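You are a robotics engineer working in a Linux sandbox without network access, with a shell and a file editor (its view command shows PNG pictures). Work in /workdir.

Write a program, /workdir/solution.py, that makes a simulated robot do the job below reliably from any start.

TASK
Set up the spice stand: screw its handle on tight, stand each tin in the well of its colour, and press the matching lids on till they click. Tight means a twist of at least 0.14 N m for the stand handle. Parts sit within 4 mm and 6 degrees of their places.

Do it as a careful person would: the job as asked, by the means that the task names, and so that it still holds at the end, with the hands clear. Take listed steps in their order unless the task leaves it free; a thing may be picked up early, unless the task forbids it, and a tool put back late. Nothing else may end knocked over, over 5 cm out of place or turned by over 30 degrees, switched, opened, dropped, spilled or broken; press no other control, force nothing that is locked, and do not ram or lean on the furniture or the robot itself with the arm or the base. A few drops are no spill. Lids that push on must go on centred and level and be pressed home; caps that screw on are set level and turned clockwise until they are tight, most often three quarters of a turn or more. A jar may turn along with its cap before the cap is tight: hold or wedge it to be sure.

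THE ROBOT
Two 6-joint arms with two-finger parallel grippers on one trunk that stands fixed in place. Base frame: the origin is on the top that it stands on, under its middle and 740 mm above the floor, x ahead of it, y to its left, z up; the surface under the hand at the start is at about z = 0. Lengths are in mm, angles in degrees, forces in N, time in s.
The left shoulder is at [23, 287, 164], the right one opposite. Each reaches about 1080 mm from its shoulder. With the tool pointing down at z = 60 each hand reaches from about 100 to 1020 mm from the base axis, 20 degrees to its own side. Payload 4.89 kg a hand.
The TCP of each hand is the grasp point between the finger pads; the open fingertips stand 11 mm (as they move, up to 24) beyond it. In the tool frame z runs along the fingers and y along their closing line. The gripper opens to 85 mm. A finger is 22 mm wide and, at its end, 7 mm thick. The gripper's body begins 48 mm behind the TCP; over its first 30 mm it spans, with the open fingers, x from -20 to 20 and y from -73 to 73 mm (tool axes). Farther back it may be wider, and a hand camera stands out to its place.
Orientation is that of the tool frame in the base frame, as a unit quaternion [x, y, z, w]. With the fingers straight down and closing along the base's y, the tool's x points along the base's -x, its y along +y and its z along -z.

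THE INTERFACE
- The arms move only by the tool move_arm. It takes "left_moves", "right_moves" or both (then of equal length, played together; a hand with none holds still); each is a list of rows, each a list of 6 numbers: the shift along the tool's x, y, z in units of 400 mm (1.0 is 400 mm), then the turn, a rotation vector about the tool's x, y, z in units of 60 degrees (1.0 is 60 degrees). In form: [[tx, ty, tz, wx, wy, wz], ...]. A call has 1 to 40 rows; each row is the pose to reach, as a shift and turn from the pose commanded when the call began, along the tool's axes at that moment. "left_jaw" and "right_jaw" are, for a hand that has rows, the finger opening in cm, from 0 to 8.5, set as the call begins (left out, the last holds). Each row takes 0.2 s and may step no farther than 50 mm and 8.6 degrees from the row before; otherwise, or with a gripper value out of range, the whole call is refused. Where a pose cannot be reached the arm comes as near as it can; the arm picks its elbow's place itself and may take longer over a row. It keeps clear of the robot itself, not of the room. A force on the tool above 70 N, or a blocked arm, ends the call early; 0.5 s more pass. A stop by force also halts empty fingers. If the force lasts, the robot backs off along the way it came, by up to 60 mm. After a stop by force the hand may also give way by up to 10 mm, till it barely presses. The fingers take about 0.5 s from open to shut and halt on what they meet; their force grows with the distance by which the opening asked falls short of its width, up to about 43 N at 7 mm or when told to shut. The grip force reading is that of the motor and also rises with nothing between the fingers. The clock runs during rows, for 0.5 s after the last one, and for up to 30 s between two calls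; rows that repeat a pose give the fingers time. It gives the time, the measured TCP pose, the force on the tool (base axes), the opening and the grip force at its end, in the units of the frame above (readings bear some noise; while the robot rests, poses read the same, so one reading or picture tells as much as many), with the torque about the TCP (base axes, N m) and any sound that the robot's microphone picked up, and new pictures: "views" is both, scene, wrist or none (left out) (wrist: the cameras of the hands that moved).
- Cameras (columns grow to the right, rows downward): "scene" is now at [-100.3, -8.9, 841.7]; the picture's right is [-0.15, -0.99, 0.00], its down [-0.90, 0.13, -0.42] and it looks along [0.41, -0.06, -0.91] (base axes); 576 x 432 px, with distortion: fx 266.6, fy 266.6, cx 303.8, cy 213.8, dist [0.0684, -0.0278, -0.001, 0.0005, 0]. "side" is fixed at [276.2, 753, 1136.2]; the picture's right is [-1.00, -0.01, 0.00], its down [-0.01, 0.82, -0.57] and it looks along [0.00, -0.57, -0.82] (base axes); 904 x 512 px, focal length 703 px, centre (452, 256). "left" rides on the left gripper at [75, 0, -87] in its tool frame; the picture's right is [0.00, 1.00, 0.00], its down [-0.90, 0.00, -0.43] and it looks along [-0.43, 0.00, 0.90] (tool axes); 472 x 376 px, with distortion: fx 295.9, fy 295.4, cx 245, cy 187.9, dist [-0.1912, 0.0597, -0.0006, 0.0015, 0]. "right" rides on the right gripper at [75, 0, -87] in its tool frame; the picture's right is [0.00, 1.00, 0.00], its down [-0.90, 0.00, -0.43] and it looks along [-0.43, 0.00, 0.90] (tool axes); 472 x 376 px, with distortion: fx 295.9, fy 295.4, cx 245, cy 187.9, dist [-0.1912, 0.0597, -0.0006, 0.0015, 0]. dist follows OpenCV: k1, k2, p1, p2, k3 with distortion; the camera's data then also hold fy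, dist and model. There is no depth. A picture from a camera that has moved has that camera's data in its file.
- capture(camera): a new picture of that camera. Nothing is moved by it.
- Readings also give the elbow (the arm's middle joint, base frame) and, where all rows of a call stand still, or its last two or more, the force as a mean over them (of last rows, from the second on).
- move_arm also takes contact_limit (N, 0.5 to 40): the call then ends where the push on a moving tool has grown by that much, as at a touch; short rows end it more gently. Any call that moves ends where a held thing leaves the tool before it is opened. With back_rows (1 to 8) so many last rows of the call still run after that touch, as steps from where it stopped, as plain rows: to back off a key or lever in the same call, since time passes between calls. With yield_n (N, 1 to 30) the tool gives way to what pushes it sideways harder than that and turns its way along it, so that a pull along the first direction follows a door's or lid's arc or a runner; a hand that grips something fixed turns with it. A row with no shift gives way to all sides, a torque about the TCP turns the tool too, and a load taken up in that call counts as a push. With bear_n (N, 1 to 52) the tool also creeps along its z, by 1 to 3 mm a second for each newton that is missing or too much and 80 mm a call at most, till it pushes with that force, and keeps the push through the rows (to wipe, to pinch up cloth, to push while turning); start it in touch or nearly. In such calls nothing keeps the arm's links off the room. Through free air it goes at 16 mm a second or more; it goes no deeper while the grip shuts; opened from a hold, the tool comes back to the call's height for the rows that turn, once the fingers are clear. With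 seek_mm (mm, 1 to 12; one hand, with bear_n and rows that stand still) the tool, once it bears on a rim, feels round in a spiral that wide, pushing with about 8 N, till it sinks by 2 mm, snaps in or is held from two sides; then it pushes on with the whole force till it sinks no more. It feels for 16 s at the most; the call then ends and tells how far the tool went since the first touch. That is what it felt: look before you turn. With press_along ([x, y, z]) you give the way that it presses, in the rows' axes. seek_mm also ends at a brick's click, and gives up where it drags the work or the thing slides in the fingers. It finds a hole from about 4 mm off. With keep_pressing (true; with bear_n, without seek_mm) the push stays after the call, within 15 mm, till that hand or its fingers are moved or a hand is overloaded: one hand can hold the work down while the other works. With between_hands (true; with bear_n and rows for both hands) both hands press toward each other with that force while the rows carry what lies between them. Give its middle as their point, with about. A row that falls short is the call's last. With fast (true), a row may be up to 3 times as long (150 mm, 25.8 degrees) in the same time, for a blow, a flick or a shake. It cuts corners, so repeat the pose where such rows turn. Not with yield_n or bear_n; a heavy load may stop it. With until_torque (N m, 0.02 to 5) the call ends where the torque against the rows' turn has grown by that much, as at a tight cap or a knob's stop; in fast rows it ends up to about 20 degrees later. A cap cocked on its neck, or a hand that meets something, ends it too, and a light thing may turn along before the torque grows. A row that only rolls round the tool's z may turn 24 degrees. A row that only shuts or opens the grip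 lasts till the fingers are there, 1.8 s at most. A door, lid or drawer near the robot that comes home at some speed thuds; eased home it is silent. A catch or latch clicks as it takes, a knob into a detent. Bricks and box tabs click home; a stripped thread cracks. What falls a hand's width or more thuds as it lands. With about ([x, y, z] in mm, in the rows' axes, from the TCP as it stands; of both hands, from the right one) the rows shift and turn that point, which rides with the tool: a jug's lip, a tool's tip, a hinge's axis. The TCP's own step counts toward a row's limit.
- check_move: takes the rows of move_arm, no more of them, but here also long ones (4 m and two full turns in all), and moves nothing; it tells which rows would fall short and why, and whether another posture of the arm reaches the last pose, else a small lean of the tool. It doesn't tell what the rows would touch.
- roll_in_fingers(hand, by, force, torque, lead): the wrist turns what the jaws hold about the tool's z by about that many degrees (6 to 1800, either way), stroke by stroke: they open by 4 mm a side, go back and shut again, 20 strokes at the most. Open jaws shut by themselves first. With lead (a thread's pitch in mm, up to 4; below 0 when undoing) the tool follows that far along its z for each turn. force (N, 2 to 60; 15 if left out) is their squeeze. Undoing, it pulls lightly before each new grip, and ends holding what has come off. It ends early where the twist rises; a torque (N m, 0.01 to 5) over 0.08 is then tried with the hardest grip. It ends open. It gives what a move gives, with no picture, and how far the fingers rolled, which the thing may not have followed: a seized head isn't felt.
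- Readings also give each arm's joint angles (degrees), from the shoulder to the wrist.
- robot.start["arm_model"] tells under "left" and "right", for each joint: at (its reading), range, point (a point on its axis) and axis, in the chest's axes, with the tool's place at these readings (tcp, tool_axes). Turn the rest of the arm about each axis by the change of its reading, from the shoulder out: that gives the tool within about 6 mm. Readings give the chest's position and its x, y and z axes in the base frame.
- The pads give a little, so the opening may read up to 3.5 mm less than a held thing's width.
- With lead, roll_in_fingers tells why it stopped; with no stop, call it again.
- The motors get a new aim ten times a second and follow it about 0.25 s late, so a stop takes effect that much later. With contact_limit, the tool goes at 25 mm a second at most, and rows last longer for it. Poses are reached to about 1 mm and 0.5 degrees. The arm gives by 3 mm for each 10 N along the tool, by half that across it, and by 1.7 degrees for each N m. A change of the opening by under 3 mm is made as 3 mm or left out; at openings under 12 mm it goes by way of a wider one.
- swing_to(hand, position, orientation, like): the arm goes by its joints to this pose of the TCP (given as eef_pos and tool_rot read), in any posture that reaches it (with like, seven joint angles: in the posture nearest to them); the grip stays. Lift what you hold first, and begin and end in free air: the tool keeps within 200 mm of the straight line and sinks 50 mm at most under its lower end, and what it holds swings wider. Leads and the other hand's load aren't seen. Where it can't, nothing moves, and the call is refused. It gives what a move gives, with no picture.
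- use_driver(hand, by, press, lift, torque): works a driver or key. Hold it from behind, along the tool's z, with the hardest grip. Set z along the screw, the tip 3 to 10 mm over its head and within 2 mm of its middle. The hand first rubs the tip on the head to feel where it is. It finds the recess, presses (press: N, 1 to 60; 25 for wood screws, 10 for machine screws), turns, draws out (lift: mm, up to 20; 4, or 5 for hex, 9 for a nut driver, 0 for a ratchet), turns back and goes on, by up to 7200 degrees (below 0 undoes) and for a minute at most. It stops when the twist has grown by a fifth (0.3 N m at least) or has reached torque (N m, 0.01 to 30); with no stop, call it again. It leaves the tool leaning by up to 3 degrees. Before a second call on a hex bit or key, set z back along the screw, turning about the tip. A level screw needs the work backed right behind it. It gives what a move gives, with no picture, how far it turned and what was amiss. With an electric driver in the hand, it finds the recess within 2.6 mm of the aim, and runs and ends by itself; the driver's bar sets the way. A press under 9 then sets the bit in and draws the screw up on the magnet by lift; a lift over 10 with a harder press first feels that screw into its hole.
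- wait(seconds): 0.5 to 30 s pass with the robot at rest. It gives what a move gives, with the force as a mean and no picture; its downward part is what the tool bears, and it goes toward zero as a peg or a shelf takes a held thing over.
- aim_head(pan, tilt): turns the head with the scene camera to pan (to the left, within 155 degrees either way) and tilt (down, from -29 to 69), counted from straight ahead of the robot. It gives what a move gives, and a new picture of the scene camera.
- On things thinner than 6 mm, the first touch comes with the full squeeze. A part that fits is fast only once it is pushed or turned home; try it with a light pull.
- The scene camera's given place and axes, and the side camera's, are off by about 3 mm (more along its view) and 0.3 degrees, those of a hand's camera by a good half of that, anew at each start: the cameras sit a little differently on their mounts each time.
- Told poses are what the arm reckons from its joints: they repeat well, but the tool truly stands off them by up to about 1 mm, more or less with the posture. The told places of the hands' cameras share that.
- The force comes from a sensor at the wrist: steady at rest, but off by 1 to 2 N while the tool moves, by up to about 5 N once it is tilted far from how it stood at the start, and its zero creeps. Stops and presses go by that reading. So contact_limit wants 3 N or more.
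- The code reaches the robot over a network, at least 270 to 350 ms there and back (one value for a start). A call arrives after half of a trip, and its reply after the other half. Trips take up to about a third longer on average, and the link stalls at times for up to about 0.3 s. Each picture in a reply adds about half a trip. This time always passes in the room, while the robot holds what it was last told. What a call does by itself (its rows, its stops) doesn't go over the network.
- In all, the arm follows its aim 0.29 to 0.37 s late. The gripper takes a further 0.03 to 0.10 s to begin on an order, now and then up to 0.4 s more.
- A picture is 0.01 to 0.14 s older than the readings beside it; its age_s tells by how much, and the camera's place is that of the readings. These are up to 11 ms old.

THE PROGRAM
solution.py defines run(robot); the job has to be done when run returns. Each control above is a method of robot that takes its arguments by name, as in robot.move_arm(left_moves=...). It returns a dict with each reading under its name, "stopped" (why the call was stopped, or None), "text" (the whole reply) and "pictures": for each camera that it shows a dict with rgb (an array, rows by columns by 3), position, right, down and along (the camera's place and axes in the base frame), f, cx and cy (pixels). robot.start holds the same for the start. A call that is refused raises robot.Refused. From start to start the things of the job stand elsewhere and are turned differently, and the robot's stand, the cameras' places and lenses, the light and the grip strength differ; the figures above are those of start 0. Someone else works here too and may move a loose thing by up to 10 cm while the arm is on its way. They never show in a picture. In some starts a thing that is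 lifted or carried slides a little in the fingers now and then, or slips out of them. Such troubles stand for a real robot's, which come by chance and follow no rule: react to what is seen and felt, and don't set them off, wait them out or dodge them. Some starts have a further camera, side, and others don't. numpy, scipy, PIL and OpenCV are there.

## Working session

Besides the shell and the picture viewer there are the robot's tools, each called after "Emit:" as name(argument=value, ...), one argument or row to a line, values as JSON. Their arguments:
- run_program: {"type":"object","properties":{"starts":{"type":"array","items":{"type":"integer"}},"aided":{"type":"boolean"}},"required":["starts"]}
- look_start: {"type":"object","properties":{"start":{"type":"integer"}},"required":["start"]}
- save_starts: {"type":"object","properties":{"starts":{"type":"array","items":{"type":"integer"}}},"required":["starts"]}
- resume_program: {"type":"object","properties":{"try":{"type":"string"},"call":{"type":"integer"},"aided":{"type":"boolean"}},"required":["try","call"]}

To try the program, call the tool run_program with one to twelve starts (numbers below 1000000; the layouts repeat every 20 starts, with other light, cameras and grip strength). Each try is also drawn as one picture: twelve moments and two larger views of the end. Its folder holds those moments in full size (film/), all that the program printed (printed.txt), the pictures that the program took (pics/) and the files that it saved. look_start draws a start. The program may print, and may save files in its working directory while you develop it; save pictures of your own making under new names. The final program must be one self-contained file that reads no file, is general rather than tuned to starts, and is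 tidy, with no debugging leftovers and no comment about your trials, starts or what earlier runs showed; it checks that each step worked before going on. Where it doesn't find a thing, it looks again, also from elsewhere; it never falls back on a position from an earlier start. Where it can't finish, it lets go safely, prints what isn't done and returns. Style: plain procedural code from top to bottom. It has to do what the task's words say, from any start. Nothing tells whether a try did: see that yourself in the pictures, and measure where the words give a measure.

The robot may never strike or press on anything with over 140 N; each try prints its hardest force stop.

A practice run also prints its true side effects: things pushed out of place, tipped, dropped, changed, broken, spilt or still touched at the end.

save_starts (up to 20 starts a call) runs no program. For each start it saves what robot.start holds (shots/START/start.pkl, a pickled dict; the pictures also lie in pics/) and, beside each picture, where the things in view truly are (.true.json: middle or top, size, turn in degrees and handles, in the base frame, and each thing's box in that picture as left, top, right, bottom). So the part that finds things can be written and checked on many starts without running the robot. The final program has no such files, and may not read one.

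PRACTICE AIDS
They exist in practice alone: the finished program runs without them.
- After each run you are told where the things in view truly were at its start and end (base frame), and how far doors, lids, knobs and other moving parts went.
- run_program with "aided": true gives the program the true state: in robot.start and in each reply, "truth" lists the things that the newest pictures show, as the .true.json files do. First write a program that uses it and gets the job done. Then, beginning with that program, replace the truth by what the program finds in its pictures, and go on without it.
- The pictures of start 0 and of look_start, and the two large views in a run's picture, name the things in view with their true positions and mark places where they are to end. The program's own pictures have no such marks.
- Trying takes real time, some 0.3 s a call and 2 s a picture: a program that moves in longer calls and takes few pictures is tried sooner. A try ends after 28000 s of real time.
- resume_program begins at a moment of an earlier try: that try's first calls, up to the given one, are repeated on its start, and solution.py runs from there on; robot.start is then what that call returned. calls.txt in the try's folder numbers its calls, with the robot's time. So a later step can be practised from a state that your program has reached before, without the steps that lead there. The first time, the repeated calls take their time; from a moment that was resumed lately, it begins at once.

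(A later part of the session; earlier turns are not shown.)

Emit:
run_program(
  starts=[120,121,122,123,124,125,126,127,128,129,130,131],
  aided=false,
)

```text
start 120: the program ran to its end; ended at 827 s after 452 calls; force stops 0; side effects: none; picture: runs/035_start120/film.png
truly, at the start (base frame, mm): spice stand middle [290.0, -36.0, 30.0], turned -91.0 degrees; yellow spice tin middle [426.0, 317.0, 32.0], turned -115.0 degrees; red spice tin middle [296.0, 299.0, 36.0], turned -108.0 degrees; green spice tin middle [376.0, 215.0, 36.0], turned -50.0 degrees; white spice tin middle [119.0, 196.0, 23.0], turned 96.0 degrees; black spice tin middle [393.0, 115.0, 36.0], turned -119.0 degrees; purple spice tin middle [313.0, 131.0, 36.0], turned -91.0 degrees; yellow tin lid middle [382.0, -390.0, 17.0], turned -73.0 degrees; red tin lid middle [468.0, -341.0, 14.0], turned 44.0 degrees; green tin lid middle [337.0, -205.0, 17.0], turned 13.0 degrees; white tin lid middle [431.0, -219.0, 17.0], turned 98.0 degrees; black tin lid middle [226.0, -292.0, 17.0], turned 31.0 degrees; purple tin lid middle [309.0, -296.0, 17.0], turned 89.0 degrees; stand handle middle [249.0, -416.0, 21.0], turned -156.0 degrees; spice stand leaflet middle [581.0, -29.0, 133.0], turned -91.0 degrees; white prep board middle [311.0, -49.0, 5.0], turned -91.0 degrees
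truly, at the end (base frame, mm): spice stand middle [290.0, -37.0, 30.0], turned -94.0 degrees; yellow spice tin middle [284.0, -108.0, 48.0], turned -146.0 degrees; red spice tin middle [349.0, -78.0, 48.0], turned 174.0 degrees; green spice tin middle [356.0, -6.0, 48.0], turned -28.0 degrees; white spice tin middle [296.0, 34.0, 48.0], turned 35.0 degrees; black spice tin middle [231.0, 3.0, 48.0], turned 164.0 degrees; purple spice tin middle [226.0, -68.0, 48.0], turned -121.0 degrees; yellow tin lid middle [284.0, -108.0, 70.0], turned -78.0 degrees; red tin lid middle [349.0, -78.0, 70.0], turned -5.0 degrees; green tin lid middle [356.0, -6.0, 70.0], turned -15.0 degrees; white tin lid middle [296.0, 34.0, 70.0], turned 167.0 degrees; black tin lid middle [231.0, 3.0, 70.0], turned -164.0 degrees; purple tin lid middle [226.0, -68.0, 70.0], turned -168.0 degrees; stand handle middle [290.0, -37.0, 83.0], turned -55.0 degrees; green napkin middle [288.0, -614.0, 23.0], its own corners [[303.0, -617.0, 1.0], [321.0, -510.0, 1.0], [256.0, -545.0, 14.0], [271.0, -733.0, 1.0]], 23% lying open
All done.

start 121: the program ran to its end; ended at 1352 s after 750 calls; force stops 0; side effects: none; picture: runs/035_start121/film.png
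truly, at the start (base frame, mm): spice stand middle [360.0, 36.0, 30.0], turned -90.0 degrees; yellow spice tin middle [382.0, 403.0, 32.0], turned -104.0 degrees; red spice tin middle [162.0, 188.0, 23.0], turned 87.0 degrees; green spice tin middle [535.0, 341.0, 31.0], turned 157.0 degrees; white spice tin middle [181.0, 327.0, 26.0], turned 14.0 degrees; black spice tin middle [451.0, 215.0, 36.0], turned -72.0 degrees; purple spice tin middle [347.0, 255.0, 36.0], turned -61.0 degrees; yellow tin lid middle [474.0, -293.0, 17.0], turned -135.0 degrees; red tin lid middle [478.0, -206.0, 17.0], turned 144.0 degrees; green tin lid middle [358.0, -129.0, 17.0], turned 90.0 degrees; white tin lid middle [448.0, -130.0, 17.0], turned 90.0 degrees; black tin lid middle [280.0, -131.0, 17.0], turned -31.0 degrees; purple tin lid middle [298.0, -282.0, 17.0], turned -152.0 degrees; stand handle middle [291.0, -203.0, 25.0], turned 90.0 degrees; spice stand leaflet middle [633.0, 45.0, 133.0], turned -91.0 degrees; white prep board middle [360.0, 36.0, 5.0], turned -90.0 degrees
truly, at the end (base frame, mm): spice stand middle [359.0, 36.0, 30.0], turned -107.0 degrees; yellow spice tin middle [339.0, -32.0, 48.0], turned -53.0 degrees; red spice tin middle [408.0, -15.0, 48.0], turned 10.0 degrees; green spice tin middle [430.0, 52.0, 48.0], turned 158.0 degrees; white spice tin middle [381.0, 105.0, 48.0], turned -120.0 degrees; black spice tin middle [310.0, 89.0, 48.0], turned 4.0 degrees; purple spice tin middle [289.0, 21.0, 48.0], turned -157.0 degrees; yellow tin lid middle [339.0, -32.0, 70.0], turned -155.0 degrees; red tin lid middle [408.0, -15.0, 70.0], turned 114.0 degrees; green tin lid middle [430.0, 52.0, 70.0], turned 52.0 degrees; white tin lid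 middle [381.0, 105.0, 70.0], turned 111.0 degrees; black tin lid middle [310.0, 89.0, 70.0], turned 47.0 degrees; purple tin lid middle [289.0, 21.0, 70.0], turned -124.0 degrees; stand handle middle [359.0, 36.0, 83.0], turned -81.0 degrees; green napkin middle [338.0, -514.0, 23.0], its own corners [[353.0, -517.0, 1.0], [371.0, -410.0, 1.0], [306.0, -445.0, 14.0], [321.0, -633.0, 1.0]], 23% lying open
All done.

start 122: the program ran to its end; ended at 746 s after 417 calls; force stops 0; side effects: none; picture: runs/035_start122/film.png
truly, at the start (base frame, mm): spice stand middle [353.0, -21.0, 30.0], turned -89.0 degrees; yellow spice tin middle [359.0, 319.0, 36.0], turned 40.0 degrees; red spice tin middle [260.0, 158.0, 36.0], turned -107.0 degrees; green spice tin middle [455.0, 320.0, 36.0], turned -126.0 degrees; white spice tin middle [166.0, 273.0, 26.0], turned -45.0 degrees; black spice tin middle [480.0, 170.0, 36.0], turned 108.0 degrees; purple spice tin middle [350.0, 144.0, 36.0], turned -138.0 degrees; yellow tin lid middle [268.0, -269.0, 17.0], turned 91.0 degrees; red tin lid middle [518.0, -319.0, 15.0], turned 59.0 degrees; green tin lid middle [357.0, -185.0, 17.0], turned 91.0 degrees; white tin lid middle [446.0, -196.0, 17.0], turned 70.0 degrees; black tin lid middle [267.0, -187.0, 17.0], turned 91.0 degrees; purple tin lid middle [302.0, -371.0, 17.0], turned -101.0 degrees; stand handle middle [409.0, -320.0, 25.0], turned -116.0 degrees; spice stand leaflet middle [631.0, 5.0, 133.0], turned -89.0 degrees; white prep board middle [353.0, -21.0, 5.0], turned -89.0 degrees
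truly, at the end (base frame, mm): spice stand middle [353.0, -22.0, 30.0], turned -89.0 degrees; yellow spice tin middle [355.0, -95.0, 48.0], turned -65.0 degrees; red spice tin middle [417.0, -57.0, 48.0], turned -153.0 degrees; green spice tin middle [414.0, 16.0, 48.0], turned -125.0 degrees; white spice tin middle [351.0, 50.0, 48.0], turned -105.0 degrees; black spice tin middle [289.0, 13.0, 48.0], turned 25.0 degrees; purple spice tin middle [292.0, -60.0, 48.0], turned 147.0 degrees; yellow tin lid middle [355.0, -95.0, 70.0], turned 44.0 degrees; red tin lid middle [417.0, -57.0, 70.0], turned 26.0 degrees; green tin lid middle [414.0, 16.0, 70.0], turned 62.0 degrees; white tin lid middle [351.0, 50.0, 70.0], turned 147.0 degrees; black tin lid middle [289.0, 13.0, 70.0], turned 100.0 degrees; purple tin lid middle [292.0, -60.0, 70.0], turned -96.0 degrees; stand handle middle [353.0, -22.0, 83.0], turned 174.0 degrees; green napkin middle [338.0, -614.0, 23.0], its own corners [[353.0, -617.0, 1.0], [371.0, -510.0, 1.0], [306.0, -545.0, 14.0], [321.0, -733.0, 1.0]], 23% lying open
All done.

start 123: the program ran to its end; ended at 866 s after 498 calls; force stops 0; side effects: none; picture: runs/035_start123/film.png
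truly, at the start (base frame, mm): spice stand middle [316.0, 17.0, 30.0], turned -91.0 degrees; yellow spice tin middle [320.0, 287.0, 36.0], turned -82.0 degrees; red spice tin middle [218.0, 190.0, 36.0], turned -142.0 degrees; green spice tin middle [370.0, 359.0, 36.0], turned 149.0 degrees; white spice tin middle [253.0, 309.0, 36.0], turned -83.0 degrees; black spice tin middle [409.0, 196.0, 36.0], turned -73.0 degrees; purple spice tin middle [305.0, 216.0, 36.0], turned 139.0 degrees; yellow tin lid middle [213.0, -255.0, 17.0], turned -152.0 degrees; red tin lid middle [421.0, -290.0, 17.0], turned -22.0 degrees; green tin lid middle [315.0, -177.0, 17.0], turned -108.0 degrees; white tin lid middle [440.0, -165.0, 17.0], turned 176.0 degrees; black tin lid middle [234.0, -158.0, 17.0], turned -104.0 degrees; purple tin lid middle [292.0, -292.0, 17.0], turned 175.0 degrees; stand handle middle [278.0, -357.0, 15.0], turned -88.0 degrees; spice stand leaflet middle [587.0, 56.0, 133.0], turned -91.0 degrees
truly, at the end (base frame, mm): spice stand middle [316.0, 16.0, 30.0], turned -91.0 degrees; yellow spice tin middle [316.0, -56.0, 48.0], turned -78.0 degrees; red spice tin middle [378.0, -20.0, 48.0], turned 178.0 degrees; green spice tin middle [380.0, 52.0, 48.0], turned 139.0 degrees; white spice tin middle [317.0, 89.0, 48.0], turned -164.0 degrees; black spice tin middle [255.0, 52.0, 48.0], turned -142.0 degrees; purple spice tin middle [254.0, -18.0, 48.0], turned 84.0 degrees; yellow tin lid middle [316.0, -56.0, 70.0], turned -161.0 degrees; red tin lid middle [378.0, -20.0, 70.0], turned -34.0 degrees; green tin lid middle [380.0, 52.0, 70.0], turned -122.0 degrees; white tin lid middle [317.0, 89.0, 70.0], turned -112.0 degrees; black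 tin lid middle [255.0, 52.0, 70.0], turned -24.0 degrees; purple tin lid middle [254.0, -18.0, 70.0], turned 158.0 degrees; stand handle middle [316.0, 16.0, 83.0], turned 149.0 degrees; green napkin middle [288.0, -564.0, 23.0], its own corners [[303.0, -567.0, 1.0], [321.0, -460.0, 1.0], [256.0, -495.0, 14.0], [271.0, -683.0, 1.0]], 23% lying open
All done.

start 124: the program ran to its end; ended at 789 s after 445 calls; force stops 0; side effects: none; picture: runs/035_start124/film.png
truly, at the start (base frame, mm): spice stand middle [313.0, 103.0, 30.0], turned -90.0 degrees; yellow spice tin middle [334.0, 389.0, 36.0], turned 177.0 degrees; red spice tin middle [244.0, 257.0, 36.0], turned -16.0 degrees; green spice tin middle [424.0, 390.0, 36.0], turned -151.0 degrees; white spice tin middle [173.0, 360.0, 36.0], turned -103.0 degrees; black spice tin middle [448.0, 250.0, 36.0], turned -5.0 degrees; purple spice tin middle [343.0, 283.0, 36.0], turned 150.0 degrees; yellow tin lid middle [214.0, -174.0, 17.0], turned -39.0 degrees; red tin lid middle [467.0, -204.0, 16.0], turned 140.0 degrees; green tin lid middle [313.0, -62.0, 17.0], turned 90.0 degrees; white tin lid middle [437.0, -63.0, 17.0], turned 54.0 degrees; black tin lid middle [204.0, -73.0, 17.0], turned -54.0 degrees; purple tin lid middle [360.0, -154.0, 17.0], turned 135.0 degrees; stand handle middle [295.0, -235.0, 22.0], turned -10.0 degrees; spice stand leaflet middle [587.0, 100.0, 133.0], turned -89.0 degrees; white prep board middle [313.0, 103.0, 5.0], turned -90.0 degrees
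truly, at the end (base frame, mm): spice stand middle [312.0, 103.0, 30.0], turned -91.0 degrees; yellow spice tin middle [311.0, 31.0, 48.0], turned 68.0 degrees; red spice tin middle [374.0, 66.0, 48.0], turned -74.0 degrees; green spice tin middle [376.0, 139.0, 48.0], turned -151.0 degrees; white spice tin middle [313.0, 174.0, 48.0], turned -162.0 degrees; black spice tin middle [250.0, 141.0, 48.0], turned -12.0 degrees; purple spice tin middle [249.0, 68.0, 48.0], turned 41.0 degrees; yellow tin lid middle [311.0, 31.0, 70.0], turned -88.0 degrees; red tin lid middle [374.0, 66.0, 70.0], turned -123.0 degrees; green tin lid middle [376.0, 139.0, 70.0], turned 39.0 degrees; white tin lid middle [313.0, 174.0, 70.0], turned 119.0 degrees; black tin lid middle [250.0, 141.0, 70.0], turned 151.0 degrees; purple tin lid middle [249.0, 68.0, 70.0], turned 143.0 degrees; stand handle middle [312.0, 103.0, 83.0], turned 52.0 degrees; green napkin middle [288.0, -464.0, 23.0], its own corners [[303.0, -467.0, 1.0], [321.0, -360.0, 1.0], [256.0, -395.0, 14.0], [271.0, -583.0, 1.0]], 23% lying open; spice stand leaflet middle [587.0, 100.0, 133.0], turned -89.0 degrees
All done.

start 125: the program ran to its end; ended at 828 s after 460 calls; force stops 0; side effects: none; picture: runs/035_start125/film.png
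truly, at the start (base frame, mm): spice stand middle [313.0, 3.0, 30.0], turned -90.0 degrees; yellow spice tin middle [360.0, 352.0, 36.0], turned -82.0 degrees; red spice tin middle [210.0, 202.0, 36.0], turned -128.0 degrees; green spice tin middle [330.0, 268.0, 36.0], turned -174.0 degrees; white spice tin middle [140.0, 308.0, 26.0], turned 84.0 degrees; black spice tin middle [432.0, 173.0, 36.0], turned 118.0 degrees; purple spice tin middle [303.0, 161.0, 36.0], turned 26.0 degrees; yellow tin lid middle [384.0, -313.0, 17.0], turned 42.0 degrees; red tin lid middle [281.0, -342.0, 17.0], turned 161.0 degrees; green tin lid middle [348.0, -170.0, 17.0], turned -143.0 degrees; white tin lid middle [441.0, -163.0, 17.0], turned 175.0 degrees; black tin lid middle [199.0, -158.0, 17.0], turned -62.0 degrees; purple tin lid middle [470.0, -297.0, 15.0], turned 35.0 degrees; stand handle middle [376.0, -238.0, 25.0], turned 33.0 degrees; spice stand leaflet middle [583.0, 3.0, 133.0], turned -90.0 degrees; white prep board middle [313.0, 3.0, 5.0], turned -90.0 degrees
truly, at the end (base frame, mm): spice stand middle [313.0, 2.0, 30.0], turned -90.0 degrees; yellow spice tin middle [313.0, -71.0, 48.0], turned 172.0 degrees; red spice tin middle [376.0, -35.0, 48.0], turned -174.0 degrees; green spice tin middle [376.0, 37.0, 48.0], turned -167.0 degrees; white spice tin middle [314.0, 74.0, 48.0], turned 53.0 degrees; black spice tin middle [250.0, 40.0, 48.0], turned 40.0 degrees; purple spice tin middle [250.0, -33.0, 48.0], turned -63.0 degrees; yellow tin lid middle [313.0, -71.0, 70.0], turned 139.0 degrees; red tin lid middle [376.0, -35.0, 70.0], turned -174.0 degrees; green tin lid middle [376.0, 37.0, 70.0], turned -172.0 degrees; white tin lid middle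 [314.0, 74.0, 70.0], turned -116.0 degrees; black tin lid middle [250.0, 40.0, 70.0], turned -114.0 degrees; purple tin lid middle [250.0, -33.0, 70.0], turned 35.0 degrees; stand handle middle [313.0, 2.0, 83.0], turned -32.0 degrees; green napkin middle [288.0, -564.0, 23.0], its own corners [[303.0, -567.0, 1.0], [321.0, -460.0, 1.0], [256.0, -495.0, 14.0], [271.0, -683.0, 1.0]], 23% lying open
All done.

start 126: the program ran to its end; ended at 739 s after 407 calls; force stops 0; side effects: none; picture: runs/035_start126/film.png
truly, at the start (base frame, mm): spice stand middle [341.0, -8.0, 30.0], turned -177.0 degrees; yellow spice tin middle [379.0, 369.0, 32.0], turned 131.0 degrees; red spice tin middle [211.0, 159.0, 36.0], turned 81.0 degrees; green spice tin middle [315.0, 251.0, 36.0], turned 71.0 degrees; white spice tin middle [126.0, 238.0, 26.0], turned -36.0 degrees; black spice tin middle [405.0, 213.0, 36.0], turned -75.0 degrees; purple spice tin middle [300.0, 173.0, 36.0], turned -126.0 degrees; yellow tin lid middle [331.0, -243.0, 17.0], turned -65.0 degrees; red tin lid middle [470.0, -258.0, 15.0], turned -98.0 degrees; green tin lid middle [313.0, -162.0, 17.0], turned 90.0 degrees; white tin lid middle [403.0, -162.0, 17.0], turned 90.0 degrees; black tin lid middle [156.0, -128.0, 15.0], turned 16.0 degrees; purple tin lid middle [300.0, -330.0, 17.0], turned 153.0 degrees; stand handle middle [407.0, -324.0, 25.0], turned -26.0 degrees; spice stand leaflet middle [579.0, 68.0, 133.0], turned -89.0 degrees; white prep board middle [313.0, 3.0, 5.0], turned -90.0 degrees
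truly, at the end (base frame, mm): spice stand middle [341.0, -8.0, 30.0], turned -177.0 degrees; yellow spice tin middle [269.0, -12.0, 48.0], turned 18.0 degrees; red spice tin middle [308.0, -73.0, 48.0], turned 8.0 degrees; green spice tin middle [381.0, -69.0, 48.0], turned -38.0 degrees; white spice tin middle [413.0, -3.0, 48.0], turned -70.0 degrees; black spice tin middle [372.0, 57.0, 48.0], turned -120.0 degrees; purple spice tin middle [301.0, 51.0, 48.0], turned -51.0 degrees; yellow tin lid middle [269.0, -12.0, 70.0], turned -100.0 degrees; red tin lid middle [308.0, -73.0, 70.0], turned -43.0 degrees; green tin lid middle [381.0, -69.0, 70.0], turned 160.0 degrees; white tin lid middle [413.0, -3.0, 70.0], turned 131.0 degrees; black tin lid middle [372.0, 57.0, 70.0], turned 20.0 degrees; purple tin lid middle [301.0, 51.0, 70.0], turned 152.0 degrees; stand handle middle [341.0, -8.0, 83.0], turned -175.0 degrees; green napkin middle [288.0, -564.0, 23.0], its own corners [[303.0, -567.0, 1.0], [321.0, -460.0, 1.0], [256.0, -495.0, 14.0], [271.0, -683.0, 1.0]], 23% lying open
All done.

start 127: the program ran to its end; ended at 805 s after 438 calls; force stops 0; side effects: none; picture: runs/035_start127/film.png
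truly, at the start (base frame, mm): spice stand middle [363.0, 3.0, 30.0], turned -90.0 degrees; yellow spice tin middle [368.0, 327.0, 36.0], turned 80.0 degrees; red spice tin middle [262.0, 206.0, 36.0], turned -154.0 degrees; green spice tin middle [479.0, 294.0, 36.0], turned -23.0 degrees; white spice tin middle [195.0, 304.0, 31.0], turned 78.0 degrees; black spice tin middle [475.0, 222.0, 36.0], turned -75.0 degrees; purple spice tin middle [363.0, 183.0, 36.0], turned -90.0 degrees; yellow tin lid middle [209.0, -183.0, 16.0], turned -96.0 degrees; red tin lid middle [512.0, -277.0, 17.0], turned 71.0 degrees; green tin lid middle [377.0, -166.0, 17.0], turned 142.0 degrees; white tin lid middle [482.0, -144.0, 17.0], turned -175.0 degrees; black tin lid middle [297.0, -151.0, 17.0], turned 90.0 degrees; purple tin lid middle [363.0, -244.0, 17.0], turned 90.0 degrees; stand handle middle [329.0, -310.0, 25.0], turned 57.0 degrees; spice stand leaflet middle [633.0, 13.0, 133.0], turned -91.0 degrees; white prep board middle [363.0, 3.0, 5.0], turned -90.0 degrees
truly, at the end (base frame, mm): spice stand middle [363.0, 2.0, 30.0], turned -90.0 degrees; yellow spice tin middle [363.0, -71.0, 48.0], turned -26.0 degrees; red spice tin middle [426.0, -33.0, 48.0], turned 156.0 degrees; green spice tin middle [426.0, 38.0, 48.0], turned 21.0 degrees; white spice tin middle [364.0, 74.0, 48.0], turned 20.0 degrees; black spice tin middle [300.0, 39.0, 48.0], turned -155.0 degrees; purple spice tin middle [301.0, -33.0, 48.0], turned -167.0 degrees; yellow tin lid middle [363.0, -71.0, 70.0], turned -10.0 degrees; red tin lid middle [426.0, -33.0, 70.0], turned 169.0 degrees; green tin lid middle [426.0, 38.0, 70.0], turned -134.0 degrees; white tin lid middle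 [364.0, 74.0, 70.0], turned 77.0 degrees; black tin lid middle [300.0, 39.0, 70.0], turned 41.0 degrees; purple tin lid middle [301.0, -33.0, 70.0], turned 110.0 degrees; stand handle middle [363.0, 2.0, 83.0], turned -7.0 degrees; green napkin middle [338.0, -564.0, 23.0], its own corners [[353.0, -567.0, 1.0], [371.0, -460.0, 1.0], [306.0, -495.0, 14.0], [321.0, -683.0, 1.0]], 23% lying open
All done.

start 128: the program ran to its end; ended at 780 s after 409 calls; force stops 0; side effects: none; picture: runs/035_start128/film.png
truly, at the start (base frame, mm): spice stand middle [362.0, -58.0, 30.0], turned -90.0 degrees; yellow spice tin middle [353.0, 253.0, 36.0], turned -131.0 degrees; red spice tin middle [296.0, 101.0, 36.0], turned 86.0 degrees; green spice tin middle [481.0, 223.0, 36.0], turned -67.0 degrees; white spice tin middle [269.0, 311.0, 31.0], turned 118.0 degrees; black spice tin middle [468.0, 98.0, 36.0], turned 90.0 degrees; purple spice tin middle [387.0, 125.0, 36.0], turned -120.0 degrees; yellow tin lid middle [302.0, -393.0, 17.0], turned -169.0 degrees; red tin lid middle [509.0, -335.0, 17.0], turned 15.0 degrees; green tin lid middle [382.0, -212.0, 17.0], turned -83.0 degrees; white tin lid middle [454.0, -223.0, 17.0], turned 90.0 degrees; black tin lid middle [274.0, -224.0, 17.0], turned 90.0 degrees; purple tin lid middle [342.0, -301.0, 17.0], turned 43.0 degrees; stand handle middle [442.0, -404.0, 22.0], turned -68.0 degrees; spice stand leaflet middle [633.0, -47.0, 133.0], turned -90.0 degrees; white prep board middle [362.0, -58.0, 5.0], turned -90.0 degrees
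truly, at the end (base frame, mm): spice stand middle [361.0, -59.0, 30.0], turned -92.0 degrees; yellow spice tin middle [359.0, -132.0, 48.0], turned 133.0 degrees; red spice tin middle [423.0, -96.0, 48.0], turned 54.0 degrees; green spice tin middle [426.0, -25.0, 48.0], turned -55.0 degrees; white spice tin middle [365.0, 13.0, 48.0], turned 97.0 degrees; black spice tin middle [300.0, -20.0, 48.0], turned 19.0 degrees; purple spice tin middle [297.0, -92.0, 48.0], turned 167.0 degrees; yellow tin lid middle [359.0, -132.0, 70.0], turned 171.0 degrees; red tin lid middle [423.0, -96.0, 70.0], turned -15.0 degrees; green tin lid middle [426.0, -25.0, 70.0], turned -122.0 degrees; white tin lid middle [365.0, 13.0, 70.0], turned 168.0 degrees; black tin lid middle [300.0, -20.0, 70.0], turned 60.0 degrees; purple tin lid middle [297.0, -92.0, 70.0], turned 63.0 degrees; stand handle middle [361.0, -59.0, 83.0], turned -34.0 degrees; green napkin middle [338.0, -614.0, 23.0], its own corners [[353.0, -617.0, 1.0], [371.0, -510.0, 1.0], [306.0, -545.0, 14.0], [321.0, -733.0, 1.0]], 23% lying open
All done.

start 129: the program ran to its end; ended at 833 s after 440 calls; force stops 0; side effects: none; picture: runs/035_start129/film.png
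truly, at the start (base frame, mm): spice stand middle [358.0, 43.0, 30.0], turned -90.0 degrees; yellow spice tin middle [533.0, 316.0, 31.0], turned -69.0 degrees; red spice tin middle [162.0, 219.0, 23.0], turned -88.0 degrees; green spice tin middle [361.0, 312.0, 36.0], turned -69.0 degrees; white spice tin middle [293.0, 416.0, 31.0], turned -72.0 degrees; black spice tin middle [475.0, 228.0, 36.0], turned 55.0 degrees; purple spice tin middle [378.0, 203.0, 36.0], turned 105.0 degrees; yellow tin lid middle [290.0, -165.0, 17.0], turned -12.0 degrees; red tin lid middle [447.0, -204.0, 17.0], turned 90.0 degrees; green tin lid middle [380.0, -124.0, 17.0], turned 46.0 degrees; white tin lid middle [467.0, -131.0, 17.0], turned -65.0 degrees; black tin lid middle [482.0, -291.0, 17.0], turned 14.0 degrees; purple tin lid middle [334.0, -280.0, 17.0], turned 41.0 degrees; stand handle middle [603.0, -247.0, 15.0], turned -28.0 degrees; spice stand leaflet middle [633.0, 53.0, 133.0], turned -90.0 degrees; white prep board middle [358.0, 43.0, 5.0], turned -90.0 degrees
truly, at the end (base frame, mm): spice stand middle [358.0, 43.0, 30.0], turned -90.0 degrees; yellow spice tin middle [357.0, -28.0, 48.0], turned -176.0 degrees; red spice tin middle [420.0, 7.0, 48.0], turned -138.0 degrees; green spice tin middle [421.0, 80.0, 48.0], turned -137.0 degrees; white spice tin middle [359.0, 116.0, 48.0], turned -114.0 degrees; black spice tin middle [296.0, 79.0, 48.0], turned 162.0 degrees; purple spice tin middle [295.0, 8.0, 48.0], turned 14.0 degrees; yellow tin lid middle [357.0, -28.0, 70.0], turned -62.0 degrees; red tin lid middle [420.0, 7.0, 70.0], turned 71.0 degrees; green tin lid middle [421.0, 80.0, 70.0], turned 11.0 degrees; white tin lid middle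 [359.0, 116.0, 70.0], turned -10.0 degrees; black tin lid middle [296.0, 79.0, 70.0], turned 138.0 degrees; purple tin lid middle [295.0, 8.0, 70.0], turned -171.0 degrees; stand handle middle [358.0, 43.0, 83.0], turned 149.0 degrees; green napkin middle [338.0, -514.0, 23.0], its own corners [[353.0, -517.0, 1.0], [371.0, -410.0, 1.0], [306.0, -445.0, 14.0], [321.0, -633.0, 1.0]], 23% lying open
All done.

start 130: the program ran to its end; ended at 868 s after 462 calls; force stops 0; side effects: none; picture: runs/035_start130/film.png
truly, at the start (base frame, mm): spice stand middle [399.0, -51.0, 30.0], turned -84.0 degrees; yellow spice tin middle [360.0, 277.0, 36.0], turned -140.0 degrees; red spice tin middle [244.0, 140.0, 36.0], turned 129.0 degrees; green spice tin middle [501.0, 259.0, 36.0], turned 99.0 degrees; white spice tin middle [216.0, 235.0, 36.0], turned 61.0 degrees; black spice tin middle [453.0, 133.0, 36.0], turned -72.0 degrees; purple spice tin middle [363.0, 133.0, 36.0], turned -90.0 degrees; yellow tin lid middle [273.0, -294.0, 17.0], turned 90.0 degrees; red tin lid middle [499.0, -348.0, 17.0], turned -95.0 degrees; green tin lid middle [382.0, -246.0, 17.0], turned 178.0 degrees; white tin lid middle [453.0, -212.0, 17.0], turned 90.0 degrees; black tin lid middle [203.0, -245.0, 14.0], turned -170.0 degrees; purple tin lid middle [308.0, -363.0, 17.0], turned 83.0 degrees; stand handle middle [366.0, -415.0, 15.0], turned -3.0 degrees; spice stand leaflet middle [638.0, -57.0, 133.0], turned -91.0 degrees; white prep board middle [363.0, -47.0, 5.0], turned -90.0 degrees
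truly, at the end (base frame, mm): spice stand middle [398.0, -51.0, 30.0], turned -84.0 degrees; yellow spice tin middle [407.0, -123.0, 48.0], turned 130.0 degrees; red spice tin middle [465.0, -81.0, 48.0], turned 92.0 degrees; green spice tin middle [458.0, -8.0, 48.0], turned 97.0 degrees; white spice tin middle [391.0, 21.0, 48.0], turned -3.0 degrees; black spice tin middle [332.0, -21.0, 48.0], turned -133.0 degrees; purple spice tin middle [339.0, -93.0, 48.0], turned -166.0 degrees; yellow tin lid middle [407.0, -123.0, 70.0], turned 60.0 degrees; red tin lid middle [465.0, -81.0, 70.0], turned -108.0 degrees; green tin lid middle [458.0, -8.0, 70.0], turned 141.0 degrees; white tin lid middle [391.0, 21.0, 70.0], turned -153.0 degrees; black tin lid middle [332.0, -21.0, 70.0], turned 143.0 degrees; purple tin lid middle [339.0, -93.0, 70.0], turned -173.0 degrees; stand handle middle [398.0, -51.0, 83.0], turned 152.0 degrees; green napkin middle [338.0, -614.0, 23.0], its own corners [[353.0, -617.0, 1.0], [371.0, -510.0, 1.0], [306.0, -545.0, 14.0], [321.0, -733.0, 1.0]], 23% lying open
All done.

start 131: the program ran to its end; ended at 766 s after 427 calls; force stops 0; side effects: none; picture: runs/035_start131/film.png
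truly, at the start (base frame, mm): spice stand middle [309.0, 16.0, 30.0], turned -171.0 degrees; yellow spice tin middle [398.0, 369.0, 32.0], turned 167.0 degrees; red spice tin middle [287.0, 300.0, 36.0], turned 37.0 degrees; green spice tin middle [484.0, 283.0, 31.0], turned -43.0 degrees; white spice tin middle [176.0, 337.0, 36.0], turned -14.0 degrees; black spice tin middle [411.0, 181.0, 36.0], turned 104.0 degrees; purple spice tin middle [313.0, 183.0, 36.0], turned -90.0 degrees; yellow tin lid middle [283.0, -345.0, 17.0], turned -18.0 degrees; red tin lid middle [329.0, -253.0, 17.0], turned -60.0 degrees; green tin lid middle [313.0, -162.0, 17.0], turned 90.0 degrees; white tin lid middle [430.0, -168.0, 17.0], turned -45.0 degrees; black tin lid middle [191.0, -155.0, 17.0], turned -114.0 degrees; purple tin lid middle [452.0, -309.0, 17.0], turned -90.0 degrees; stand handle middle [232.0, -244.0, 25.0], turned 104.0 degrees; spice stand leaflet middle [583.0, 9.0, 133.0], turned -89.0 degrees; white prep board middle [313.0, 3.0, 5.0], turned -90.0 degrees
truly, at the end (base frame, mm): spice stand middle [308.0, 15.0, 30.0], turned -172.0 degrees; yellow spice tin middle [237.0, 3.0, 48.0], turned 73.0 degrees; red spice tin middle [281.0, -52.0, 48.0], turned -59.0 degrees; green spice tin middle [353.0, -43.0, 48.0], turned -77.0 degrees; white spice tin middle [380.0, 26.0, 48.0], turned -15.0 degrees; black spice tin middle [335.0, 82.0, 48.0], turned 66.0 degrees; purple spice tin middle [263.0, 71.0, 48.0], turned -19.0 degrees; yellow tin lid middle [237.0, 3.0, 70.0], turned 0.0 degrees; red tin lid middle [281.0, -52.0, 70.0], turned -83.0 degrees; green tin lid middle [353.0, -43.0, 70.0], turned -136.0 degrees; white tin lid middle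 [380.0, 26.0, 70.0], turned -55.0 degrees; black tin lid middle [335.0, 82.0, 70.0], turned -34.0 degrees; purple tin lid middle [263.0, 71.0, 70.0], turned -147.0 degrees; stand handle middle [308.0, 15.0, 83.0], turned -17.0 degrees; green napkin middle [288.0, -564.0, 23.0], its own corners [[303.0, -567.0, 1.0], [321.0, -460.0, 1.0], [256.0, -495.0, 14.0], [271.0, -683.0, 1.0]], 23% lying open
All done.
```

View /workdir/runs/035_start121/film.png

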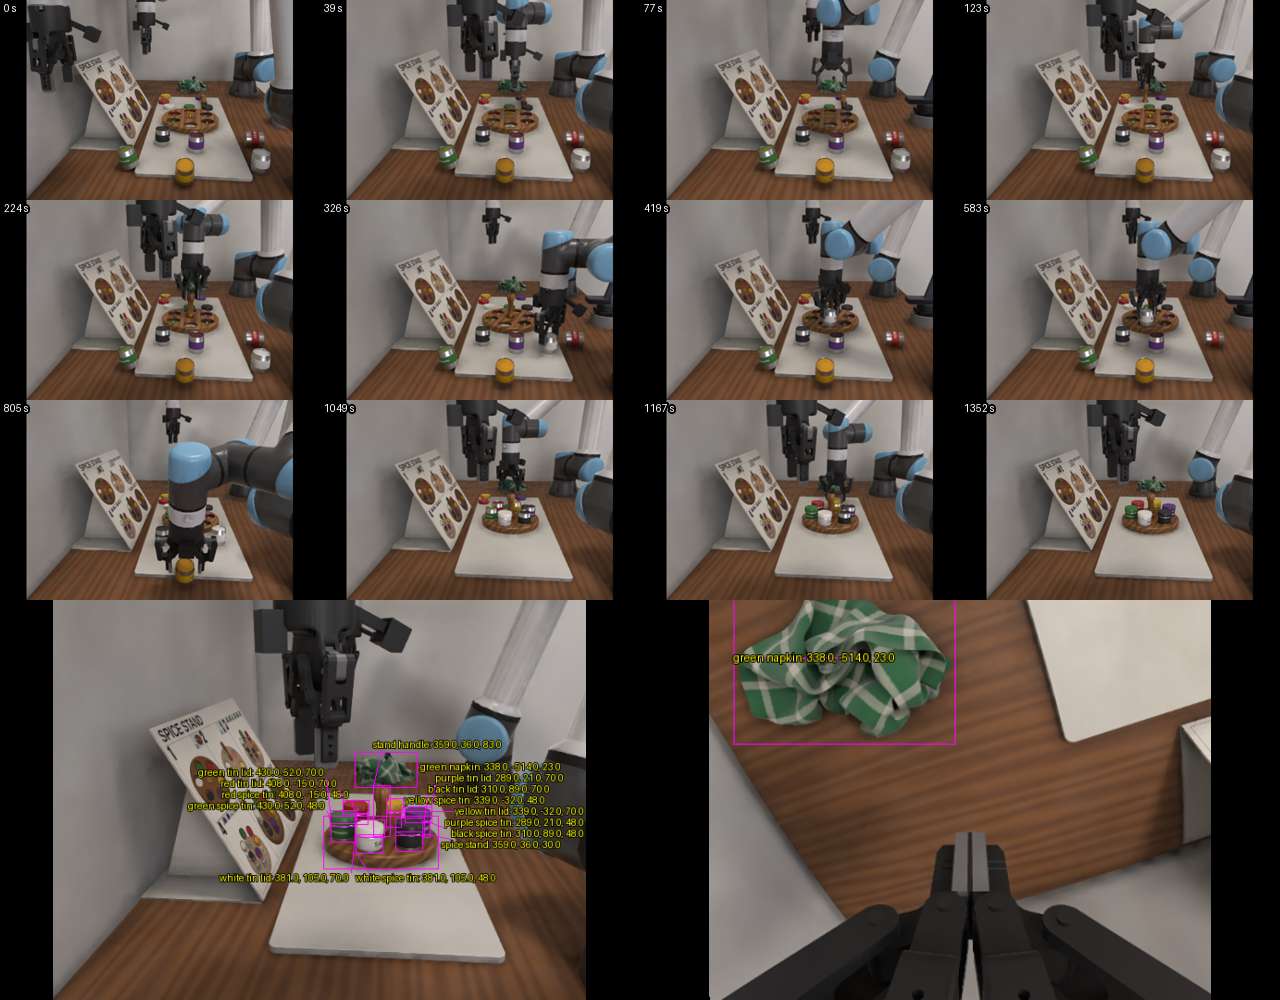

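```bash
cd /workdir && ls runs/035_start121 && cat runs/035_start121/printed.txt | head -50 && sed -n 1,140p runs/035_start121/calls.txt | cut -c1-220
```

```text
calls.txt
film
film.png
pics
printed.txt
solution.py
All done.
1 2.5 s move_arm
2 4.4 s move_arm
3 4.8 s check_move
4 7.5 s move_arm
5 7.9 s check_move
6 9.6 s move_arm
7 9.9 s capture
8 10.5 s check_move
9 12.5 s move_arm
10 12.8 s capture
11 13.3 s check_move
12 15.7 s move_arm
13 16.0 s capture
14 16.5 s check_move
15 19.9 s move_arm
16 20.2 s check_move
17 22.0 s move_arm
18 22.3 s capture
19 22.9 s check_move
20 24.8 s move_arm
21 25.1 s capture
22 25.7 s check_move
23 28.0 s move_arm
24 28.3 s capture
25 29.8 s check_move
26 33.6 s move_arm
27 33.9 s capture
28 34.4 s check_move
29 38.0 s move_arm
30 38.3 s capture
31 38.9 s check_move
32 42.4 s move_arm
33 42.8 s capture
34 43.3 s check_move
35 47.5 s move_arm
36 47.9 s check_move
37 52.2 s move_arm
38 52.5 s capture
39 53.1 s check_move
40 56.6 s move_arm
41 57.0 s capture
42 57.5 s check_move
43 61.2 s move_arm
44 61.6 s capture
45 76.8 s check_move
46 80.4 s move_arm
47 80.7 s check_move
48 81.0 s check_move
49 84.4 s move_arm
50 84.8 s capture
51 86.9 s move_arm
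52 87.2 s capture
53 89.2 s move_arm
54 91.7 s move_arm
55 93.3 s move_arm
56 94.7 s move_arm
57 95.0 s capture
58 95.8 s check_move
59 96.1 s check_move
60 101.2 s move_arm
61 101.5 s capture
62 103.2 s move_arm
63 104.9 s move_arm
64 107.2 s move_arm
65 108.8 s move_arm
66 110.4 s move_arm
67 110.9 s check_move
68 111.2 s check_move
69 116.2 s move_arm
70 116.5 s capture
71 118.5 s move_arm
72 118.9 s capture
73 120.8 s move_arm
74 123.3 s move_arm
75 124.9 s move_arm
76 126.3 s move_arm
77 126.6 s capture
78 127.3 s check_move
79 127.6 s check_move
80 130.2 s move_arm
81 130.5 s capture
82 132.3 s move_arm
83 132.7 s capture
84 134.3 s move_arm
85 137.9 s move_arm
86 138.2 s capture
87 140.0 s move_arm
88 141.4 s move_arm
89 160.1 s roll_in_fingers
90 187.4 s roll_in_fingers
91 206.1 s roll_in_fingers
92 224.2 s roll_in_fingers
93 248.0 s roll_in_fingers
94 249.8 s move_arm
95 251.5 s move_arm
96 253.3 s move_arm
97 255.1 s move_arm
98 256.8 s move_arm
99 258.6 s move_arm
100 260.4 s move_arm
101 262.1 s move_arm
102 264.8 s move_arm
103 266.6 s move_arm
104 268.3 s move_arm
105 270.1 s move_arm
106 271.9 s move_arm
107 273.6 s move_arm
108 275.4 s move_arm
109 277.9 s move_arm
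110 279.4 s move_arm
111 279.8 s capture
112 280.6 s check_move
113 284.3 s move_arm
114 284.7 s check_move
115 285.0 s check_move
116 287.9 s move_arm
117 288.3 s capture
118 290.3 s move_arm
119 290.6 s capture
120 292.6 s move_arm
121 295.1 s move_arm
122 297.3 s move_arm
123 298.7 s move_arm
124 299.0 s capture
125 299.8 s check_move
126 300.1 s check_move
127 304.9 s move_arm
128 305.2 s capture
129 306.8 s move_arm
130 308.6 s move_arm
131 311.1 s move_arm
132 312.7 s move_arm
133 314.2 s move_arm
134 314.8 s check_move
135 315.1 s check_move
136 319.1 s move_arm
137 319.4 s capture
138 321.4 s move_arm
139 321.8 s capture
140 323.7 s move_arm
```

```bash
cd /workdir && sed -n 140,330p runs/035_start121/calls.txt | awk '{printf "%s %s %s | ", $1,$2,$4; if (NR%6==0) print ""}'; echo; ls runs/035_start121/pics | wc -l; ls runs/035_start121/pics | head -150 | tr '\n' ' '
```

```text
140 323.7 move_arm | 141 326.2 move_arm | 142 328.5 move_arm | 143 329.8 move_arm | 144 330.1 capture | 145 330.8 check_move | 
146 331.1 check_move | 147 333.3 move_arm | 148 333.6 capture | 149 335.4 move_arm | 150 335.7 capture | 151 337.4 move_arm | 
152 339.3 move_arm | 153 343.3 move_arm | 154 352.1 move_arm | 155 353.4 move_arm | 156 353.8 check_move | 157 354.1 check_move | 
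158 355.5 move_arm | 159 355.8 capture | 160 357.6 move_arm | 161 357.9 capture | 162 359.6 move_arm | 163 361.5 move_arm | 
164 365.4 move_arm | 165 374.2 move_arm | 166 375.6 move_arm | 167 375.9 check_move | 168 376.3 check_move | 169 377.6 move_arm | 
170 378.0 capture | 171 379.8 move_arm | 172 380.1 capture | 173 381.8 move_arm | 174 383.8 move_arm | 175 387.7 move_arm | 
176 396.5 move_arm | 177 397.9 move_arm | 178 398.2 check_move | 179 398.6 check_move | 180 400.0 move_arm | 181 400.3 capture | 
182 402.1 move_arm | 183 402.4 capture | 184 404.1 move_arm | 185 406.1 move_arm | 186 410.0 move_arm | 187 418.8 move_arm | 
188 420.2 move_arm | 189 420.7 check_move | 190 421.0 check_move | 191 423.6 move_arm | 192 423.9 capture | 193 425.5 move_arm | 
194 427.3 move_arm | 195 429.5 move_arm | 196 431.1 move_arm | 197 432.6 move_arm | 198 433.2 check_move | 199 433.5 check_move | 
200 434.9 move_arm | 201 435.2 capture | 202 437.1 move_arm | 203 437.4 capture | 204 439.3 move_arm | 205 441.8 move_arm | 
206 444.1 move_arm | 207 445.4 move_arm | 208 445.8 capture | 209 446.4 check_move | 210 446.7 check_move | 211 448.7 move_arm | 
212 449.0 capture | 213 450.8 move_arm | 214 451.1 capture | 215 452.8 move_arm | 216 454.6 move_arm | 217 458.6 move_arm | 
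218 467.4 move_arm | 219 468.8 move_arm | 220 469.1 check_move | 221 469.4 check_move | 222 470.8 move_arm | 223 471.1 capture | 
224 472.9 move_arm | 225 473.3 capture | 226 474.9 move_arm | 227 476.9 move_arm | 228 480.8 move_arm | 229 489.6 move_arm | 
230 491.0 move_arm | 231 491.4 check_move | 232 491.7 check_move | 233 493.0 move_arm | 234 493.4 capture | 235 495.2 move_arm | 
236 495.5 capture | 237 497.1 move_arm | 238 499.1 move_arm | 239 503.1 move_arm | 240 511.8 move_arm | 241 513.2 move_arm | 
242 513.6 check_move | 243 513.9 check_move | 244 515.3 move_arm | 245 515.6 capture | 246 517.4 move_arm | 247 517.8 capture | 
248 519.4 move_arm | 249 521.4 move_arm | 250 525.3 move_arm | 251 534.1 move_arm | 252 535.5 move_arm | 253 536.0 check_move | 
254 536.3 check_move | 255 538.9 move_arm | 256 539.2 capture | 257 540.8 move_arm | 258 542.5 move_arm | 259 544.8 move_arm | 
260 546.4 move_arm | 261 547.9 move_arm | 262 548.5 check_move | 263 548.8 check_move | 264 550.2 move_arm | 265 550.5 capture | 
266 552.5 move_arm | 267 552.8 capture | 268 554.6 move_arm | 269 557.2 move_arm | 270 559.4 move_arm | 271 560.8 move_arm | 
272 561.1 capture | 273 561.8 check_move | 274 562.1 check_move | 275 564.0 move_arm | 276 564.4 capture | 277 566.2 move_arm | 
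278 566.5 capture | 279 568.1 move_arm | 280 570.2 move_arm | 281 574.2 move_arm | 282 583.0 move_arm | 283 584.3 move_arm | 
284 584.7 check_move | 285 585.0 check_move | 286 586.4 move_arm | 287 586.7 capture | 288 588.5 move_arm | 289 588.9 capture | 
290 590.5 move_arm | 291 592.4 move_arm | 292 596.4 move_arm | 293 605.1 move_arm | 294 606.5 move_arm | 295 606.9 check_move | 
296 607.2 check_move | 297 608.6 move_arm | 298 608.9 capture | 299 610.7 move_arm | 300 611.1 capture | 301 612.7 move_arm | 
302 614.6 move_arm | 303 618.6 move_arm | 304 627.3 move_arm | 305 628.7 move_arm | 306 629.1 check_move | 307 629.4 check_move | 
308 630.8 move_arm | 309 631.2 capture | 310 633.0 move_arm | 311 633.3 capture | 312 635.0 move_arm | 313 636.9 move_arm | 
314 640.9 move_arm | 315 649.7 move_arm | 316 651.1 move_arm | 317 651.6 check_move | 318 651.9 check_move | 319 654.5 move_arm | 
320 654.8 capture | 321 656.4 move_arm | 322 658.2 move_arm | 323 660.4 move_arm | 324 661.9 move_arm | 325 663.5 move_arm | 
326 664.0 check_move | 327 664.3 check_move | 328 667.7 move_arm | 329 668.0 capture | 330 670.0 move_arm | 
342
000_left.json 000_left.png 000_right.json 000_right.png 000_scene.json 000_scene.png 000_side.json 000_side.png 008_left.json 008_left.png 011_left.json 011_left.png 015_left.json 015_left.png 021_right.json 021_right.png 024_right.json 024_right.png 028_right.json 028_right.png 032_right.json 032_right.png 035_right.json 035_right.png 039_right.json 039_right.png 045_left.json 045_left.png 049_left.json 049_left.png 053_left.json 053_left.png 061_right.json 061_right.png 063_right.json 063_right.png 069_right.json 069_right.png 074_right.json 074_right.png 085_right.json 085_right.png 087_right.json 087_right.png 093_right.json 093_right.png 098_right.json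 098_right.png 100_right.json 100_right.png 104_right.json 104_right.png 136_right.json 136_right.png 142_left.json 142_left.png 144_left.json 144_left.png 150_left.json 150_left.png 154_left.json 154_left.png 164_left.json 164_left.png 166_left.json 166_left.png 172_left.json 172_left.png 176_left.json 176_left.png 178_left.json 178_left.png 188_left.json 188_left.png 190_left.json 190_left.png 200_left.json 200_left.png 202_left.json 202_left.png 212_left.json 212_left.png 214_left.json 214_left.png 224_left.json 224_left.png 233_left.json 233_left.png 235_left.json 235_left.png 241_left.json 241_left.png 245_left.json 245_left.png 247_left.json 247_left.png 257_left.json 257_left.png 259_left.json 259_left.png 269_left.json 269_left.png 271_left.json 271_left.png 280_left.json 280_left.png 282_left.json 282_left.png 292_left.json 292_left.png 302_left.json 302_left.png 304_left.json 304_left.png 309_left.json 309_left.png 313_left.json 313_left.png 315_left.json 315_left.png 325_left.json 325_left.png 327_left.json 327_left.png 336_left.json 336_left.png 338_left.json 338_left.png 348_left.json 348_left.png 350_left.json 350_left.png 360_left.json 360_left.png 369_left.json 369_left.png 371_left.json 371_left.png 376_left.json 376_left.png 380_left.json 380_left.png 385_left.json 385_left.png 387_left.json 387_left.png 392_left.json 392_left.png 397_left.json 397_left.png 
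```

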